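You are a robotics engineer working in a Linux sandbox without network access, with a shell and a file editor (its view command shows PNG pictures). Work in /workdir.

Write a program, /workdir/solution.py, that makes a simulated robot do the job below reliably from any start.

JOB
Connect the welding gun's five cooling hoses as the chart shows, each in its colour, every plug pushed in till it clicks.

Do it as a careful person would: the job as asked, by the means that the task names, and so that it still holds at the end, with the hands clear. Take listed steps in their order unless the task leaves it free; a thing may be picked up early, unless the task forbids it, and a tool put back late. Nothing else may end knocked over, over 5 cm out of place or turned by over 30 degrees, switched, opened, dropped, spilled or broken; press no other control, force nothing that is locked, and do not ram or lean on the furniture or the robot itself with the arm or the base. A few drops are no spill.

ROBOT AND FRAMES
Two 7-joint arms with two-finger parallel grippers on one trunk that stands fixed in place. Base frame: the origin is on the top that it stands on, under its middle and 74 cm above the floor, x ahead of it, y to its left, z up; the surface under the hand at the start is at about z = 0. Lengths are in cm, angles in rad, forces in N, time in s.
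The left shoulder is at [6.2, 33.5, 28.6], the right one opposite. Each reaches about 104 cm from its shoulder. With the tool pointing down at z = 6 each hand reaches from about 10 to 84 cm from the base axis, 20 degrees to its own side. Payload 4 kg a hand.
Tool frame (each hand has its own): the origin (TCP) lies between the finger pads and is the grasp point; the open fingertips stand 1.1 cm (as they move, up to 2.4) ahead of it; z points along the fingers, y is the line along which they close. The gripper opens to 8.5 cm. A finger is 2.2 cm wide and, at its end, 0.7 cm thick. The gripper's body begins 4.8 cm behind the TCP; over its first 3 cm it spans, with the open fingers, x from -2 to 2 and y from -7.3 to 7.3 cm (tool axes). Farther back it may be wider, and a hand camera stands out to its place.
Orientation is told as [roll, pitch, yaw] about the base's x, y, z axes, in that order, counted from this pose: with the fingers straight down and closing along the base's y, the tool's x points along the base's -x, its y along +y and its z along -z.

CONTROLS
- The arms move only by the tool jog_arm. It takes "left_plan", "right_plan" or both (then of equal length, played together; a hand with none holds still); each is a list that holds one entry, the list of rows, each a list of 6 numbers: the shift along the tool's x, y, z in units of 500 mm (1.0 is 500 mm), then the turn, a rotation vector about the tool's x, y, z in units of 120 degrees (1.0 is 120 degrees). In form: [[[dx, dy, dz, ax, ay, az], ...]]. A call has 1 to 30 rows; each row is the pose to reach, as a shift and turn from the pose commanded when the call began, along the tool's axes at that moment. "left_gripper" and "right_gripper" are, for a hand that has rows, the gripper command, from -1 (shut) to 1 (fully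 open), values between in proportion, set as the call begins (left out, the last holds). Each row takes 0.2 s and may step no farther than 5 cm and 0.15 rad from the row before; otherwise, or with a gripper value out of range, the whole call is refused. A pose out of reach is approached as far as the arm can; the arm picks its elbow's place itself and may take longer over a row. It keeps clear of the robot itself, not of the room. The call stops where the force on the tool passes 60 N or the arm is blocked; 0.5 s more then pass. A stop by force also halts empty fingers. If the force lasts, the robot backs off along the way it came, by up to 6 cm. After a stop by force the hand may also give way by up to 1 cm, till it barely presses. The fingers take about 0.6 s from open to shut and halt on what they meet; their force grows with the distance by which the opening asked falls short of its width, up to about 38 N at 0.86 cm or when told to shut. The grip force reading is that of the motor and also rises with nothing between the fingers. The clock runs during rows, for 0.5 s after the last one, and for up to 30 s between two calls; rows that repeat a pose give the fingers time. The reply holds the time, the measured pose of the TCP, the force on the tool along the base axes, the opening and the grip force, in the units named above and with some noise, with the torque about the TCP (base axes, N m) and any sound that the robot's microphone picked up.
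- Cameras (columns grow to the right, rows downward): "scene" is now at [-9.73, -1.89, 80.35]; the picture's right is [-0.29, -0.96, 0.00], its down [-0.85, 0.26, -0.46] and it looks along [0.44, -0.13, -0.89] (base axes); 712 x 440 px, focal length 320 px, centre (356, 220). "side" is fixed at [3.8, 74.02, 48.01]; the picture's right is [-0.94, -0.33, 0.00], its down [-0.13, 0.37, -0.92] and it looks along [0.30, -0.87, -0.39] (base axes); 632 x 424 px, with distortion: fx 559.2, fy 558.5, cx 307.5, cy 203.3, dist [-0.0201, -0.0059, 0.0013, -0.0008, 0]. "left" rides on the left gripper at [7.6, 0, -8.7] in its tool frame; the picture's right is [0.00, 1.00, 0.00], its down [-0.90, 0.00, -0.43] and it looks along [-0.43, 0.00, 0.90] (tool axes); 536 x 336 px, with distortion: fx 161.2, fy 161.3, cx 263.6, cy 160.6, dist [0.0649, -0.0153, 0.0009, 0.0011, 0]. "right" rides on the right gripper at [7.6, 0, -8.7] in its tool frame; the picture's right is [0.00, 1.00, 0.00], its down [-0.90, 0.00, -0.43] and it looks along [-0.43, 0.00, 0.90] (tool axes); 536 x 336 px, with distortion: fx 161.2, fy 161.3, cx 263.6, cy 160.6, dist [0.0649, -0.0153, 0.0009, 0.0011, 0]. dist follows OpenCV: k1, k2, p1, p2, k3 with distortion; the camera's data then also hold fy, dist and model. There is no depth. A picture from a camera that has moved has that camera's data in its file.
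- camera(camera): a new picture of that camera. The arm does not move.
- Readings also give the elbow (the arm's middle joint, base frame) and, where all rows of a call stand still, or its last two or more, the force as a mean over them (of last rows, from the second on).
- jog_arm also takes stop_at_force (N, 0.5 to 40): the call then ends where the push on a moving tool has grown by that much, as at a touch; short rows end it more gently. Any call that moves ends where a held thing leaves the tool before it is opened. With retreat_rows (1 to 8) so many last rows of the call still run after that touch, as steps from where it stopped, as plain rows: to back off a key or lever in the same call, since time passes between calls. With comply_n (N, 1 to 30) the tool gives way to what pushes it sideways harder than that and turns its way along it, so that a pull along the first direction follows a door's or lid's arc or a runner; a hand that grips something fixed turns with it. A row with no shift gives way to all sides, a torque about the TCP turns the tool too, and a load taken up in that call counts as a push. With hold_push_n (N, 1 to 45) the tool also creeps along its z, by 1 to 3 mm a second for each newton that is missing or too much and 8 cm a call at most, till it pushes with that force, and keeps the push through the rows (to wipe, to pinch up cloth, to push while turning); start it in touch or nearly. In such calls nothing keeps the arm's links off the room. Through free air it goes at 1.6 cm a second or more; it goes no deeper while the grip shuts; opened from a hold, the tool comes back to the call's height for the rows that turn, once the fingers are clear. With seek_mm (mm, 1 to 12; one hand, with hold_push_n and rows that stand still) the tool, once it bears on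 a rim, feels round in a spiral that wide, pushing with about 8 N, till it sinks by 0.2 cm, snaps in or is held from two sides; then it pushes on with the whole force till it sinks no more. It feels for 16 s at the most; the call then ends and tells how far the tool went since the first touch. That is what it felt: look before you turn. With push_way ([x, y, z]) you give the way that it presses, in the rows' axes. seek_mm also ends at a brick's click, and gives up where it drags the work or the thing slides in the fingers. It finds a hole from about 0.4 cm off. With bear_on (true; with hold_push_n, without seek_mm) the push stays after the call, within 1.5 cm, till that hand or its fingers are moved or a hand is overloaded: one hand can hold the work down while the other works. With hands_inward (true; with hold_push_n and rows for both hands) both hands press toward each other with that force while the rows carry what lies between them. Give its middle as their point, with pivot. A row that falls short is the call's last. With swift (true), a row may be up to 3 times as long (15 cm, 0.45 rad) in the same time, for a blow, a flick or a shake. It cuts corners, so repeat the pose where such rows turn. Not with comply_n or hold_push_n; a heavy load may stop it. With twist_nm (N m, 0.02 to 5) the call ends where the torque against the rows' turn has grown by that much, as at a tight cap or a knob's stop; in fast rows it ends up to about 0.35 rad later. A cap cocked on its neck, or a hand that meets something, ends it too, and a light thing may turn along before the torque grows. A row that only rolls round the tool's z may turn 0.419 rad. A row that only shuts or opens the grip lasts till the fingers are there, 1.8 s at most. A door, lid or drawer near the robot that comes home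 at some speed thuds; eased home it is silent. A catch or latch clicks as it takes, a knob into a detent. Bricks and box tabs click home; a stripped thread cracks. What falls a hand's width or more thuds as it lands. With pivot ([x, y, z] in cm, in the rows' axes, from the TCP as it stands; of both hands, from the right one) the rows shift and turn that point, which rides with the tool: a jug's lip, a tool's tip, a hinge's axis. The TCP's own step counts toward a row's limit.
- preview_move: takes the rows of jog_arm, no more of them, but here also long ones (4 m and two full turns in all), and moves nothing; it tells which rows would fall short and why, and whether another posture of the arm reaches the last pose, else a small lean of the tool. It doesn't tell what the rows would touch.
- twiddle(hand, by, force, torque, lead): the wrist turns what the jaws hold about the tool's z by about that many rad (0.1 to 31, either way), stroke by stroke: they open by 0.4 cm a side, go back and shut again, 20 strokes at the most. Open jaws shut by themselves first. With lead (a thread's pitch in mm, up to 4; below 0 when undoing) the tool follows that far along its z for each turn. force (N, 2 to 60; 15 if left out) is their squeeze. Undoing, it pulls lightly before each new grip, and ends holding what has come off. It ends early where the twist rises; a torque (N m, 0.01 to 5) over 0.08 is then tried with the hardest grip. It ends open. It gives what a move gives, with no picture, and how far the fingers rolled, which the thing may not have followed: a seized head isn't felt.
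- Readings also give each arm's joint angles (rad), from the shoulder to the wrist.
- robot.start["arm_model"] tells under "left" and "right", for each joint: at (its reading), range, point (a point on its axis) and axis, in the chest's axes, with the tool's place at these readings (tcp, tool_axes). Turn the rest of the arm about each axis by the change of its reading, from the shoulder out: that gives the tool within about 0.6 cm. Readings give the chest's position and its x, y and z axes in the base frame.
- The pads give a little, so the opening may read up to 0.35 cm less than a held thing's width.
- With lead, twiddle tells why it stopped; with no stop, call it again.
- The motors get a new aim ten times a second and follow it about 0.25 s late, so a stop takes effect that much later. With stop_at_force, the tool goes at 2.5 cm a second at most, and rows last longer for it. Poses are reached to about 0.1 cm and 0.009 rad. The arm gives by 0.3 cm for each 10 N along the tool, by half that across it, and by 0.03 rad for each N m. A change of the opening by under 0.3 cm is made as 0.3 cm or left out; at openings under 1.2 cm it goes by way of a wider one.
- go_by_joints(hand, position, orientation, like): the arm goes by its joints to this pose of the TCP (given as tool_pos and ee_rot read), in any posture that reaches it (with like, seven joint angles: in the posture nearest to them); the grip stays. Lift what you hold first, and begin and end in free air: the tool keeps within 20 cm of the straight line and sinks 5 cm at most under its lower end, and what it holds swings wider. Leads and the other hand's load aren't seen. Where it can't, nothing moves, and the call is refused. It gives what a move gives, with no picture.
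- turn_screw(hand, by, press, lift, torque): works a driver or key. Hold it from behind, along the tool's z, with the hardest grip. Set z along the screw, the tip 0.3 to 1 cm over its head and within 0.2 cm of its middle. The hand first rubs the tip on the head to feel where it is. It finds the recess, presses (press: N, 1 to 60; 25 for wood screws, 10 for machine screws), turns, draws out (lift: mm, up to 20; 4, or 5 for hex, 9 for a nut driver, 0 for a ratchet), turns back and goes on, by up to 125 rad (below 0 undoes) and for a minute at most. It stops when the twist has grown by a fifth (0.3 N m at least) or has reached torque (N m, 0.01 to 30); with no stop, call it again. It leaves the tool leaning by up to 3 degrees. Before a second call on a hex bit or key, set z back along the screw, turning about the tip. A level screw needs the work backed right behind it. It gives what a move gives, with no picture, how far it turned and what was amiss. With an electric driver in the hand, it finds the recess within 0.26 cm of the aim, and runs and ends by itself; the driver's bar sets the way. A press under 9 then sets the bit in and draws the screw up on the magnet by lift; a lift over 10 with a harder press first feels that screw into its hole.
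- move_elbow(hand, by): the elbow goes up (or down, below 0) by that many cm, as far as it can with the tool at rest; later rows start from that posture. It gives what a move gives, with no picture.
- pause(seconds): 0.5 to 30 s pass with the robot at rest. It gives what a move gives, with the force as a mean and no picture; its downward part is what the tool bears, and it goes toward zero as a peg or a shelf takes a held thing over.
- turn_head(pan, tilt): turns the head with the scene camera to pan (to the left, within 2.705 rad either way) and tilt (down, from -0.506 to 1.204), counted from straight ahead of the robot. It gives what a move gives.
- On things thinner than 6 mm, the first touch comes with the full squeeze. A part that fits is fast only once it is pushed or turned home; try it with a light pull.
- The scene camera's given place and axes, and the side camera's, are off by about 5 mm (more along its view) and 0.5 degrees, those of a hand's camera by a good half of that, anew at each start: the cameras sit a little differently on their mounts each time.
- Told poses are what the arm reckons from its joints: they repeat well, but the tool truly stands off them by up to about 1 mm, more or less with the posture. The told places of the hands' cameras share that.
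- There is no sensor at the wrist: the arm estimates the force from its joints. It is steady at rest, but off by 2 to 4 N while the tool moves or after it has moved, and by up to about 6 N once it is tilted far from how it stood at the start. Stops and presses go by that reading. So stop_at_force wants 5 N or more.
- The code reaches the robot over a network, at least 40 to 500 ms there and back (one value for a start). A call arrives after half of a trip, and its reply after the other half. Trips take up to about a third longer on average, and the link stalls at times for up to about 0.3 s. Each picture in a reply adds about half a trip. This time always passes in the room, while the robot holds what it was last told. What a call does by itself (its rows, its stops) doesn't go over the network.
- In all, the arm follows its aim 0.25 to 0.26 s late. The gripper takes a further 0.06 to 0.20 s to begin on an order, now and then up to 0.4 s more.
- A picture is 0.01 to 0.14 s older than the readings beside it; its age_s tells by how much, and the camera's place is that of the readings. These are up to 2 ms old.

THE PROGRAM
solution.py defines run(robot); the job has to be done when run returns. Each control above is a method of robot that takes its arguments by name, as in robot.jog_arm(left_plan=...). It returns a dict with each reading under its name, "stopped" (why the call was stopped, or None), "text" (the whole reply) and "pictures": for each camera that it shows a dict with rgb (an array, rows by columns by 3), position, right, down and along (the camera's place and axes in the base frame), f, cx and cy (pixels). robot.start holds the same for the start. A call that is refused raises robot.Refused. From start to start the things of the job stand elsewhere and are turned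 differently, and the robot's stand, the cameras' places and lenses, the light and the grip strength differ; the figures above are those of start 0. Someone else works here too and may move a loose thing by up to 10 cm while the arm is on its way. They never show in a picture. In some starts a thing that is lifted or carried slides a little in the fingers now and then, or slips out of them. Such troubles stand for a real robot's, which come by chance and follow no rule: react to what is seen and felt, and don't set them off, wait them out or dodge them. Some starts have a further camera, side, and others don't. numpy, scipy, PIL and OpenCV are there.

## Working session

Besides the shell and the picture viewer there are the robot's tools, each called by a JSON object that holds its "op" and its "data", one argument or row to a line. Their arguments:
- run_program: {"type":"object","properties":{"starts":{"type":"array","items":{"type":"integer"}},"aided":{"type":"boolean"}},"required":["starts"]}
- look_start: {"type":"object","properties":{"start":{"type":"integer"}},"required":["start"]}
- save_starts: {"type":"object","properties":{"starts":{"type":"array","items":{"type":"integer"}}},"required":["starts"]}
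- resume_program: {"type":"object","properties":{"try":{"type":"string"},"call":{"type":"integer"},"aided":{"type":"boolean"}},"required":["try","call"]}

Start 0 reads:
time_s: 0.0
left_tool_pos: [36.61, 8.54, 34.44]
left_ee_rot: [0.0, 0.0, 0.0]
left_wrist_force: [0.0, 0.0, 0.0]
left_torque: [0.0, 0.0, 0.0]
left_finger_gap: 8.52
left_grip_force: 0.1
left_joint angles: [0.429, 0.209, -0.304, 1.513, 0.063, 1.429, 2.405]
left_elbow: [13.99, 29.89, 69.78]
right_tool_pos: [32.0, -19.83, 39.99]
right_ee_rot: [0.0, 0.0, 0.002]
right_wrist_force: [0.0, 0.0, 0.0]
right_torque: [0.0, 0.0, 0.0]
right_finger_gap: 8.52
right_grip_force: 0.1
right_joint angles: [0.592, -0.058, 0.117, 1.618, 0.007, 1.581, 2.669]
right_elbow: [4.31, -34.79, 70.58]
chest position: [-0.0, -0.0, 28.57]
chest axes: [[1.0, 0.0, 0.0], [0.0, 1.0, 0.0], [0.0, 0.0, 1.0]]
head pan, tilt: [-0.293, 1.091]
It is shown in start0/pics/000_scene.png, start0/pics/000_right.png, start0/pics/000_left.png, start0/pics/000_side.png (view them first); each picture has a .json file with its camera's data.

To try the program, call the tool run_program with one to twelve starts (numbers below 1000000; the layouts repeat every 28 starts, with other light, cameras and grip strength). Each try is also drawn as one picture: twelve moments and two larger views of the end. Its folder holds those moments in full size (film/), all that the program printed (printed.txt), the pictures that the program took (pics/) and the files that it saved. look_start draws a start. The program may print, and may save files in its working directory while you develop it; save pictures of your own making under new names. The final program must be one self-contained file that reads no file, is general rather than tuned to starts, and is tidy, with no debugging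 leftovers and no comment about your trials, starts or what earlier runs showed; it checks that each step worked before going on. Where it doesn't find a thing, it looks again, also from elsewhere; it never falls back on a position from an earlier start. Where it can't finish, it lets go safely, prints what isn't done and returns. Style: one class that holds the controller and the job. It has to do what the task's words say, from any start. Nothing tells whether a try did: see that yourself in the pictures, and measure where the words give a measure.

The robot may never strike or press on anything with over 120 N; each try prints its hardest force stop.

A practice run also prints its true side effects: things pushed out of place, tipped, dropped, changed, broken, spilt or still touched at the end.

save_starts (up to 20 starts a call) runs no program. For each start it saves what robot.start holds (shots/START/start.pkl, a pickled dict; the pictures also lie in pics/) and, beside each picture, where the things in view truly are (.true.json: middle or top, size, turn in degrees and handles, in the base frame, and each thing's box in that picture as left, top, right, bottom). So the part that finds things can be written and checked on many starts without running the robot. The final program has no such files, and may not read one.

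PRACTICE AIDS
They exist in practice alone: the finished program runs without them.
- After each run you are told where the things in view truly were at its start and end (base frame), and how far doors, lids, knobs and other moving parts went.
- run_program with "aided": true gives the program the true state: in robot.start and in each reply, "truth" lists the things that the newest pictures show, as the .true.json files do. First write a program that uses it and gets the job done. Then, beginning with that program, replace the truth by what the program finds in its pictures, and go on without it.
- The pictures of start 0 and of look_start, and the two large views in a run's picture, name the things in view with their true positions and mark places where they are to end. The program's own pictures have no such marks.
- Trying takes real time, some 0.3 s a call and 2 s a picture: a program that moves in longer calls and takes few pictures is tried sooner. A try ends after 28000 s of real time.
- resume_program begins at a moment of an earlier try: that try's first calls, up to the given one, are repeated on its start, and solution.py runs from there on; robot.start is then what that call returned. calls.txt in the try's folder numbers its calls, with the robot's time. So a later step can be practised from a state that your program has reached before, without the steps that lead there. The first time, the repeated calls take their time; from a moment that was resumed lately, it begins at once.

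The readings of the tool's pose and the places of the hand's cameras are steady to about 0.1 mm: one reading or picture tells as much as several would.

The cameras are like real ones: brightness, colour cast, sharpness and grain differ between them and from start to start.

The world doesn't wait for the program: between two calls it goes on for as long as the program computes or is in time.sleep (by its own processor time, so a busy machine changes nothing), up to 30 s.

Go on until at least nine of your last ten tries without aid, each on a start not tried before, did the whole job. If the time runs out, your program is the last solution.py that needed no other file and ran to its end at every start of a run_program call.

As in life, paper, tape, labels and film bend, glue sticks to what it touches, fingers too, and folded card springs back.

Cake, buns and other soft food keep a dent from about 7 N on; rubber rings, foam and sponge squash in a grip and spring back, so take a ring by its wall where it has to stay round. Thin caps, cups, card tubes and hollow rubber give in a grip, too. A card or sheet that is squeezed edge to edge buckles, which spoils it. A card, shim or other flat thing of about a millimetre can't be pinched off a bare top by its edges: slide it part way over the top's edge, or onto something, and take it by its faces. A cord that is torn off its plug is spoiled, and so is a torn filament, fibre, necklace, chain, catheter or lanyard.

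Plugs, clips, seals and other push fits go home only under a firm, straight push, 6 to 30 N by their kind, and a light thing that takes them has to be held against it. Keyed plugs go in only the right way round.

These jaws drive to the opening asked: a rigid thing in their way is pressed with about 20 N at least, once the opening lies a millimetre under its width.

```bash
cd /workdir; ls -laR . | head -50; cat start0/pics/*.json; nproc; free -g; python3 -c "import cv2, scipy, numpy; print(cv2.__version__, scipy.__version__, numpy.__version__)"
```

```text
.:
total 16
drwxr-xr-x  4 agent agent 4096 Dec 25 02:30 .
drwxr-xr-x 22 root  root  4096 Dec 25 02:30 ..
drwxr-xr-x  2 agent agent 4096 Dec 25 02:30 pics
drwxr-xr-x  3 agent agent 4096 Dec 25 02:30 start0

./pics:
total 8
drwxr-xr-x 2 agent agent 4096 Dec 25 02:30 .
drwxr-xr-x 4 agent agent 4096 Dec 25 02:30 ..

./start0:
total 12
drwxr-xr-x 3 agent agent 4096 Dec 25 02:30 .
drwxr-xr-x 4 agent agent 4096 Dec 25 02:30 ..
drwxr-xr-x 2 agent agent 4096 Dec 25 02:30 pics

./start0/pics:
total 1464
drwxr-xr-x 2 agent agent   4096 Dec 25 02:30 .
drwxr-xr-x 3 agent agent   4096 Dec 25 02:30 ..
-rw-r--r-- 1 agent agent    267 Jan  1  1970 000_left.json
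-rw-r--r-- 1 agent agent 296223 Jan  1  1970 000_left.png
-rw-r--r-- 1 agent agent    269 Jan  1  1970 000_right.json
-rw-r--r-- 1 agent agent 294025 Jan  1  1970 000_right.png
-rw-r--r-- 1 agent agent    196 Jan  1  1970 000_scene.json
-rw-r--r-- 1 agent agent 457636 Jan  1  1970 000_scene.png
-rw-r--r-- 1 agent agent    273 Jan  1  1970 000_side.json
-rw-r--r-- 1 agent agent 418174 Jan  1  1970 000_side.png
{"position": [29.0, 8.55, 43.06], "right": [-0.0003, 1.0, 0.001], "down": [0.9028, -0.0002, 0.4302], "along": [0.4302, 0.001, -0.9028], "f": 161.2, "cx": 263.6, "cy": 160.6, "fy": 161.3, "dist": [0.0649, -0.0153, 0.0009, 0.0011, 0], "model": "radial", "age_s": 0.098}{"position": [24.32, -19.82, 48.62], "right": [-0.0017, 1.0, -0.0], "down": [0.9023, 0.0014, 0.4312], "along": [0.4312, 0.0007, -0.9023], "f": 161.2, "cx": 263.6, "cy": 160.6, "fy": 161.3, "dist": [0.0649, -0.0153, 0.0009, 0.0011, 0], "model": "radial", "age_s": 0.132}{"position": [-9.73, -1.89, 80.35], "right": [-0.2892, -0.9573, 0.0], "down": [-0.8487, 0.2565, -0.4625], "along": [0.4427, -0.1338, -0.8866], "f": 320.2, "cx": 356.0, "cy": 220.0, "age_s": 0.111}{"position": [3.8, 74.02, 48.01], "right": [-0.9448, -0.3276, 0.0], "down": [-0.1292, 0.3728, -0.9189], "along": [0.301, -0.8682, -0.3945], "f": 559.2, "cx": 307.5, "cy": 203.3, "fy": 558.5, "dist": [-0.0201, -0.0059, 0.0013, -0.0008, 0], "model": "radial", "age_s": 0.102}2
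               total        used        free      shared  buff/cache   available
Mem:               3           0           3           0           0           3
Swap:              0           0           0
4.12.0 1.16.1 2.3.5
```

View /workdir/start0/pics/000_scene.png

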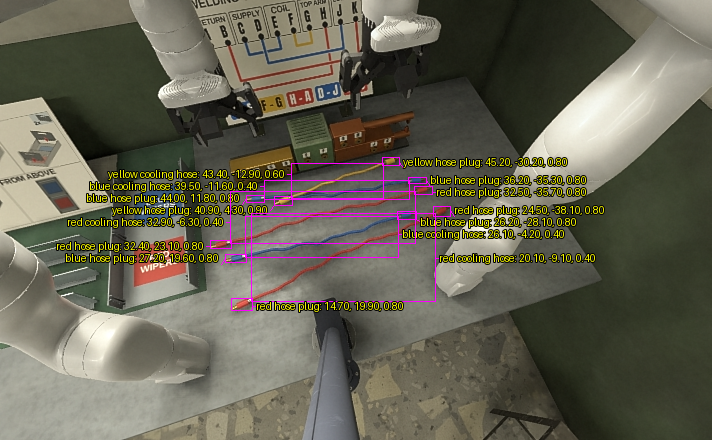

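View /workdir/start0/pics/000_right.png

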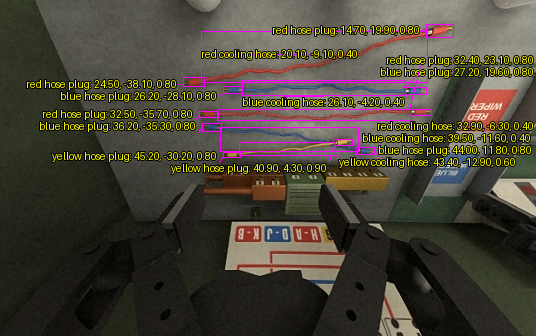

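View /workdir/start0/pics/000_left.png

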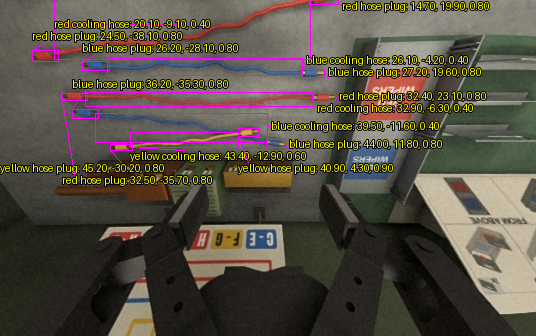

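View /workdir/start0/pics/000_side.png

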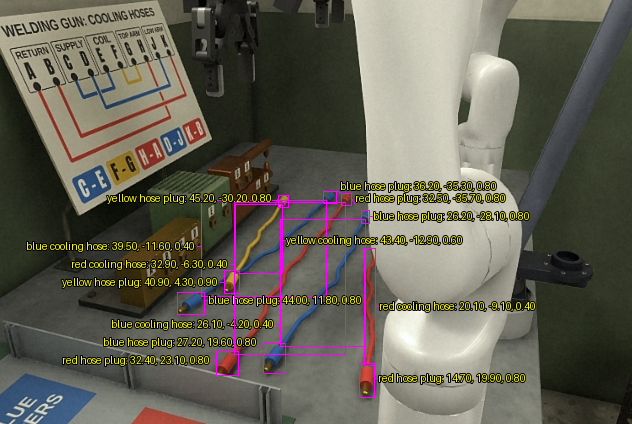

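{"op": "save_starts", "data": {
  "starts": [0,1,2,3,4,5,6,7,8,9,10,11,12,13]
}}

```text
shots/0: start.pkl, pics/000_scene.true.json, pics/000_right.true.json, pics/000_left.true.json, pics/000_side.true.json
shots/1: start.pkl, pics/000_scene.true.json, pics/000_right.true.json, pics/000_left.true.json, pics/000_side.true.json
shots/2: start.pkl, pics/000_scene.true.json, pics/000_right.true.json, pics/000_left.true.json, pics/000_side.true.json
shots/3: start.pkl, pics/000_scene.true.json, pics/000_right.true.json, pics/000_left.true.json, pics/000_side.true.json
shots/4: start.pkl, pics/000_scene.true.json, pics/000_right.true.json, pics/000_left.true.json, pics/000_side.true.json
shots/5: start.pkl, pics/000_scene.true.json, pics/000_right.true.json, pics/000_left.true.json, pics/000_side.true.json
shots/6: start.pkl, pics/000_scene.true.json, pics/000_right.true.json, pics/000_left.true.json, pics/000_side.true.json
shots/7: start.pkl, pics/000_scene.true.json, pics/000_right.true.json, pics/000_left.true.json, pics/000_side.true.json
shots/8: start.pkl, pics/000_scene.true.json, pics/000_right.true.json, pics/000_left.true.json, pics/000_side.true.json
shots/9: start.pkl, pics/000_scene.true.json, pics/000_right.true.json, pics/000_left.true.json, pics/000_side.true.json
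shots/10: start.pkl, pics/000_scene.true.json, pics/000_right.true.json, pics/000_left.true.json, pics/000_side.true.json
shots/11: start.pkl, pics/000_scene.true.json, pics/000_right.true.json, pics/000_left.true.json, pics/000_side.true.json
shots/12: start.pkl, pics/000_scene.true.json, pics/000_right.true.json, pics/000_left.true.json, pics/000_side.true.json
shots/13: start.pkl, pics/000_scene.true.json, pics/000_right.true.json, pics/000_left.true.json, pics/000_side.true.json
```

{"op": "look_start", "data": {
  "start": 1
}}

```text
time_s: 0.0
left_tool_pos: [53.97, 6.13, 34.78]
left_ee_rot: [0.0, 0.0, 0.0]
left_wrist_force: [0.0, 0.0, 0.0]
left_torque: [0.0, 0.0, 0.0]
left_finger_gap: 8.53
left_grip_force: 0.1
left_joint angles: [0.353, 0.623, -0.36, 0.892, 0.208, 1.656, 2.512]
left_elbow: [28.99, 25.11, 62.89]
right_tool_pos: [38.98, -37.83, 35.08]
right_ee_rot: [0.0, 0.0, 0.0]
right_wrist_force: [0.0, 0.0, 0.0]
right_torque: [0.0, 0.0, 0.0]
right_finger_gap: 8.53
right_grip_force: 0.1
right_joint angles: [1.847, -0.627, 1.255, 1.689, 0.595, 1.656, 2.539]
right_elbow: [13.6, -56.01, 62.98]
chest position: [-0.01, -0.01, 28.57]
chest axes: [[1.0, 0.0004, 0.0], [-0.0004, 1.0, 0.0], [0.0, 0.0, 1.0]]
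head pan, tilt: [-0.209, 0.878]
pictures: runs/002_start1/pics/000_scene.png, runs/002_start1/pics/000_right.png, runs/002_start1/pics/000_left.png, runs/002_start1/pics/000_side.png
```

```bash
cd /workdir; ls -la shots/0 shots/0/pics; cat shots/0/pics/000_scene.true.json; echo; python3 -c "
import pickle
d=pickle.load(open('shots/0/start.pkl','rb'))
for k,v in d.items():
    if k=='pictures':
        for c,p in v.items(): print(c,{a:(b.shape if hasattr(b,'shape') and a=='rgb' else b) for a,b in p.items()})
    else: print(k, repr(v))
"
```

```text
shots/0:
total 2776
drwxr-xr-x  3 agent agent    4096 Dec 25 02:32 .
drwxr-xr-x 16 agent agent    4096 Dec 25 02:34 ..
drwxr-xr-x  2 agent agent    4096 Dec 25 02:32 pics
-rw-r--r--  1 agent agent 2829715 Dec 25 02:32 start.pkl

shots/0/pics:
total 1464
drwxr-xr-x 2 agent agent   4096 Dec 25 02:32 .
drwxr-xr-x 3 agent agent   4096 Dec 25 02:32 ..
-rw-r--r-- 1 agent agent    267 Jan  1  1970 000_left.json
-rw-r--r-- 1 agent agent 293285 Jan  1  1970 000_left.png
-rw-r--r-- 1 agent agent   2597 Jan  1  1970 000_left.true.json
-rw-r--r-- 1 agent agent    269 Jan  1  1970 000_right.json
-rw-r--r-- 1 agent agent 292393 Jan  1  1970 000_right.png
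-rw-r--r-- 1 agent agent   2610 Jan  1  1970 000_right.true.json
-rw-r--r-- 1 agent agent    196 Jan  1  1970 000_scene.json
-rw-r--r-- 1 agent agent 451911 Jan  1  1970 000_scene.png
-rw-r--r-- 1 agent agent   2622 Jan  1  1970 000_scene.true.json
-rw-r--r-- 1 agent agent    273 Jan  1  1970 000_side.json
-rw-r--r-- 1 agent agent 412176 Jan  1  1970 000_side.png
-rw-r--r-- 1 agent agent   2593 Jan  1  1970 000_side.true.json
{"time_s": 0.0, "things": [{"name": "blue cooling hose", "centre": [26.1, -4.2, 0.4], "corners": [[27.1, 17.3, 0.8], [26.2, -25.8, 0.8], [26.2, -25.8, 0.8], [27.1, 17.3, 0.8]], "top_z": 0.8, "box": [245, 216, 398, 257]}, {"name": "blue hose plug", "centre": [27.2, 19.6, 0.8], "size": [1.6, 1.6, 5.2], "yaw": 176.0, "tilt": 90, "foot_top_z": [0.0, 1.6], "box": [225, 254, 246, 262]}, {"name": "blue hose plug", "centre": [26.2, -28.1, 0.8], "size": [1.6, 1.6, 5.2], "yaw": 2.0, "tilt": 90, "foot_top_z": [0.0, 1.6], "box": [397, 211, 416, 219]}, {"name": "blue cooling hose", "centre": [39.5, -11.6, 0.4], "corners": [[36.6, -33.0, 0.8], [36.6, -33.0, 0.8], [43.6, 9.5, 0.8], [43.6, 9.5, 0.8]], "top_z": 0.8, "box": [264, 180, 409, 199]}, {"name": "blue hose plug", "centre": [44.0, 11.8, 0.8], "size": [1.6, 1.6, 5.2], "yaw": 170.0, "tilt": 90, "foot_top_z": [0.0, 1.6], "box": [246, 195, 264, 202]}, {"name": "blue hose plug", "centre": [36.2, -35.3, 0.8], "size": [1.6, 1.6, 5.2], "yaw": -9.0, "tilt": 90, "foot_top_z": [0.0, 1.6], "box": [408, 177, 426, 183]}, {"name": "yellow cooling hose", "centre": [43.4, -12.9, 0.6], "corners": [[41.2, 2.0, 1.0], [45.0, -27.8, 0.8], [45.0, -27.8, 0.8], [41.2, 2.0, 1.0]], "top_z": 1.1, "box": [291, 163, 383, 198]}, {"name": "yellow hose plug", "centre": [40.9, 4.3, 0.9], "size": [1.6, 1.6, 5.2], "yaw": 25.0, "tilt": 86, "foot_top_z":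 [-0.3, 2.0], "box": [274, 196, 292, 205]}, {"name": "yellow hose plug", "centre": [45.2, -30.2, 0.8], "size": [1.6, 1.6, 5.2], "yaw": -174.0, "tilt": 90, "foot_top_z": [-0.2, 1.7], "box": [382, 157, 399, 165]}, {"name": "red cooling hose", "centre": [20.1, -9.1, 0.4], "corners": [[15.1, 17.5, 0.8], [24.1, -35.8, 0.8], [24.1, -35.8, 0.8], [15.1, 17.5, 0.8]], "top_z": 0.8, "box": [251, 213, 435, 301]}, {"name": "red hose plug", "centre": [14.7, 19.9, 0.8], "size": [1.6, 1.6, 5.2], "yaw": 14.0, "tilt": 90, "foot_top_z": [0.0, 1.6], "box": [231, 298, 252, 310]}, {"name": "red hose plug", "centre": [24.5, -38.1, 0.8], "size": [1.6, 1.6, 5.2], "yaw": 11.0, "tilt": 90, "foot_top_z": [0.0, 1.6], "box": [433, 206, 450, 216]}, {"name": "red cooling hose", "centre": [32.9, -6.3, 0.4], "corners": [[32.4, 20.7, 0.8], [32.5, -33.3, 0.8], [32.5, -33.3, 0.8], [32.4, 20.7, 0.8]], "top_z": 0.8, "box": [230, 191, 415, 243]}, {"name": "red hose plug", "centre": [32.4, 23.1, 0.8], "size": [1.6, 1.6, 5.2], "yaw": 4.0, "tilt": 90, "foot_top_z": [0.0, 1.6], "box": [210, 240, 231, 248]}, {"name": "red hose plug", "centre": [32.5, -35.7, 0.8], "size": [1.6, 1.6, 5.2], "yaw": 1.0, "tilt": 90, "foot_top_z": [0.0, 1.6], "box": [414, 186, 432, 194]}]}
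stopped None
text 'time_s: 0.0\nleft_tool_pos: [36.61, 8.54, 34.44]\nleft_ee_rot: [0.0, 0.0, 0.0]\nleft_wrist_force: [0.0, 0.0, 0.0]\nleft_torque: [0.0, 0.0, 0.0]\nleft_finger_gap: 8.52\nleft_grip_force: 0.1\nleft_joint angles: [0.429, 0.209, -0.304, 1.513, 0.063, 1.429, 2.405]\nleft_elbow: [13.99, 29.89, 69.78]\nright_tool_pos: [32.0, -19.83, 39.99]\nright_ee_rot: [0.0, 0.0, 0.002]\nright_wrist_force: [0.0, 0.0, 0.0]\nright_torque: [0.0, 0.0, 0.0]\nright_finger_gap: 8.52\nright_grip_force: 0.1\nright_joint angles: [0.592, -0.058, 0.117, 1.618, 0.007, 1.581, 2.669]\nright_elbow: [4.31, -34.79, 70.58]\nchest position: [-0.0, -0.0, 28.57]\nchest axes: [[1.0, 0.0, 0.0], [0.0, 1.0, 0.0], [0.0, 0.0, 1.0]]\nhead pan, tilt: [-0.293, 1.091]'
time_s 0.0
left_tool_pos [36.61, 8.54, 34.44]
left_ee_rot [0.0, 0.0, 0.0]
left_wrist_force [0.0, 0.0, 0.0]
left_torque [0.0, 0.0, 0.0]
left_finger_gap 8.52
left_grip_force 0.1
left_joint angles [0.429, 0.209, -0.304, 1.513, 0.063, 1.429, 2.405]
left_elbow [13.99, 29.89, 69.78]
right_tool_pos [32.0, -19.83, 39.99]
right_ee_rot [0.0, 0.0, 0.002]
right_wrist_force [0.0, 0.0, 0.0]
right_torque [0.0, 0.0, 0.0]
right_finger_gap 8.52
right_grip_force 0.1
right_joint angles [0.592, -0.058, 0.117, 1.618, 0.007, 1.581, 2.669]
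right_elbow [4.31, -34.79, 70.58]
chest position [-0.0, -0.0, 28.57]
chest axes [[1.0, 0.0, 0.0], [0.0, 1.0, 0.0], [0.0, 0.0, 1.0]]
head pan, tilt [-0.293, 1.091]
scene {'position': array([-9.73, -1.89, 80.35]), 'right': array([-0.2892, -0.9573,  0.    ]), 'down': array([-0.8487,  0.2565, -0.4625]), 'along': array([ 0.4427, -0.1338, -0.8866]), 'f': 320.2, 'cx': 356.0, 'cy': 220.0, 'age_s': 0.111, 'rgb': (440, 712, 3)}
right {'position': array([ 24.32, -19.82,  48.62]), 'right': array([-0.0017,  1.    , -0.    ]), 'down': array([0.9023, 0.0014, 0.4312]), 'along': array([ 4.312e-01,  7.000e-04, -9.023e-01]), 'f': 161.2, 'cx': 263.6, 'cy': 160.6, 'fy': 161.3, 'dist': array([ 0.0649, -0.0153,  0.0009,  0.0011,  0.    ]), 'model': 'radial', 'age_s': 0.132, 'rgb': (336, 536, 3)}
left {'position': array([29.  ,  8.55, 43.06]), 'right': array([-3.e-04,  1.e+00,  1.e-03]), 'down': array([ 9.028e-01, -2.000e-04,  4.302e-01]), 'along': array([ 0.4302,  0.001 , -0.9028]), 'f': 161.2, 'cx': 263.6, 'cy': 160.6, 'fy': 161.3, 'dist': array([ 0.0649, -0.0153,  0.0009,  0.0011,  0.    ]), 'model': 'radial', 'age_s': 0.098, 'rgb': (336, 536, 3)}
side {'position': array([ 3.8 , 74.02, 48.01]), 'right': array([-0.9448, -0.3276,  0.    ]), 'down': array([-0.1292,  0.3728, -0.9189]), 'along': array([ 0.301 , -0.8682, -0.3945]), 'f': 559.2, 'cx': 307.5, 'cy': 203.3, 'fy': 558.5, 'dist': array([-0.0201, -0.0059,  0.0013, -0.0008,  0.    ]), 'model': 'radial', 'age_s': 0.102, 'rgb': (424, 632, 3)}
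arm_model {'left': {'at': [0.43022, 0.20926, -0.30369, 1.5125, 0.06266, 1.42942, 2.40524], 'range': [[-3.05433, 3.05433], [-2.19911, 2.19911], [-3.05433, 3.05433], [0.03491, 2.53073], [-3.05433, 3.05433], [-2.04204, 2.04204], [-3.05433, 3.05433]], 'point': [[6.0, 33.0, -12.83], [6.22, 33.49, 0.0], [10.46, 32.24, 20.58], [14.01, 29.95, 41.2], [28.88, 15.61, 38.3], [36.63, 8.55, 36.81], [36.62, 8.54, 20.06]], 'axis': [[0.0, 0.0, -1.0], [0.4171, 0.9089, 0.0], [0.1889, -0.0867, 0.9782], [0.6639, 0.7452, -0.0622], [0.7334, -0.6651, -0.141], [0.6718, 0.7408, -0.0001], [-0.0002, 0.0, -1.0]], 'slides': [False, False, False, False, False, False, False], 'tcp': [36.62, 8.54, 5.86], 'tool_axes': [[-1.0, 0.0001, 0.0002], [0.0001, 1.0, 0.0], [-0.0002, 0.0, -1.0]]}, 'right': {'at': [0.59079, -0.05847, 0.11606, 1.6174, 0.00768, 1.58179, 2.66808], 'range': [[-3.05433, 3.05433], [-2.19911, 2.19911], [-3.05433, 3.05433], [0.03491, 2.53073], [-3.05433, 3.05433], [-2.04204, 2.04204], [-3.05433, 3.05433]], 'point': [[6.0, -33.0, -12.83], [6.3, -33.45, 0.0], [5.63, -34.66, 21.01], [4.32, -34.78, 42.01], [22.57, -24.68, 42.25], [31.98, -19.82, 42.37], [31.98, -19.82, 25.63]], 'axis': [[0.0, 0.0, 1.0], [-0.557, 0.8305, 0.0], [0.0485, 0.0325, -0.9983], [-0.4573, 0.8893, 0.0068], [-0.8893, -0.4572, -0.0113], [-0.4572, 0.8894, -0.0009], [-0.0007, 0.0007, 1.0]], 'slides': [False, False, False, False, False, False, False], 'tcp': [32.0, -19.83, 11.42], 'tool_axes': [[-1.0, -0.0013, -0.0007], [-0.0013, 1.0, -0.0007], [0.0007, -0.0007, -1.0]]}}
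```

View /workdir/runs/002_start1/pics/000_scene.png

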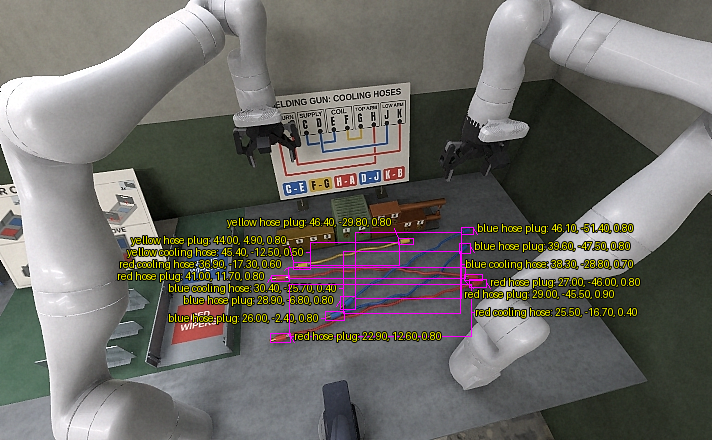

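```bash
cd /workdir; mkdir -p v; python3 -c "
import cv2, numpy as np
for c in ['side','scene']:
  for k in range(2):
    ims=[cv2.imread(f'shots/{i}/pics/000_{c}.png') for i in range(6*k,6*k+6)]
    ims=[cv2.resize(i,(632,424)) if c=='side' else cv2.resize(i,(712,440)) for i in ims]
    cv2.imwrite(f'v/{c}{k}.png', np.vstack([np.hstack(ims[:3]),np.hstack(ims[3:])]))
im=cv2.imread('shots/0/pics/000_side.png')
cv2.imwrite('v/s0.png', cv2.resize(im[0:424,0:400],None,fx=3,fy=3,interpolation=cv2.INTER_CUBIC))
"
```

```text
(no output)
```

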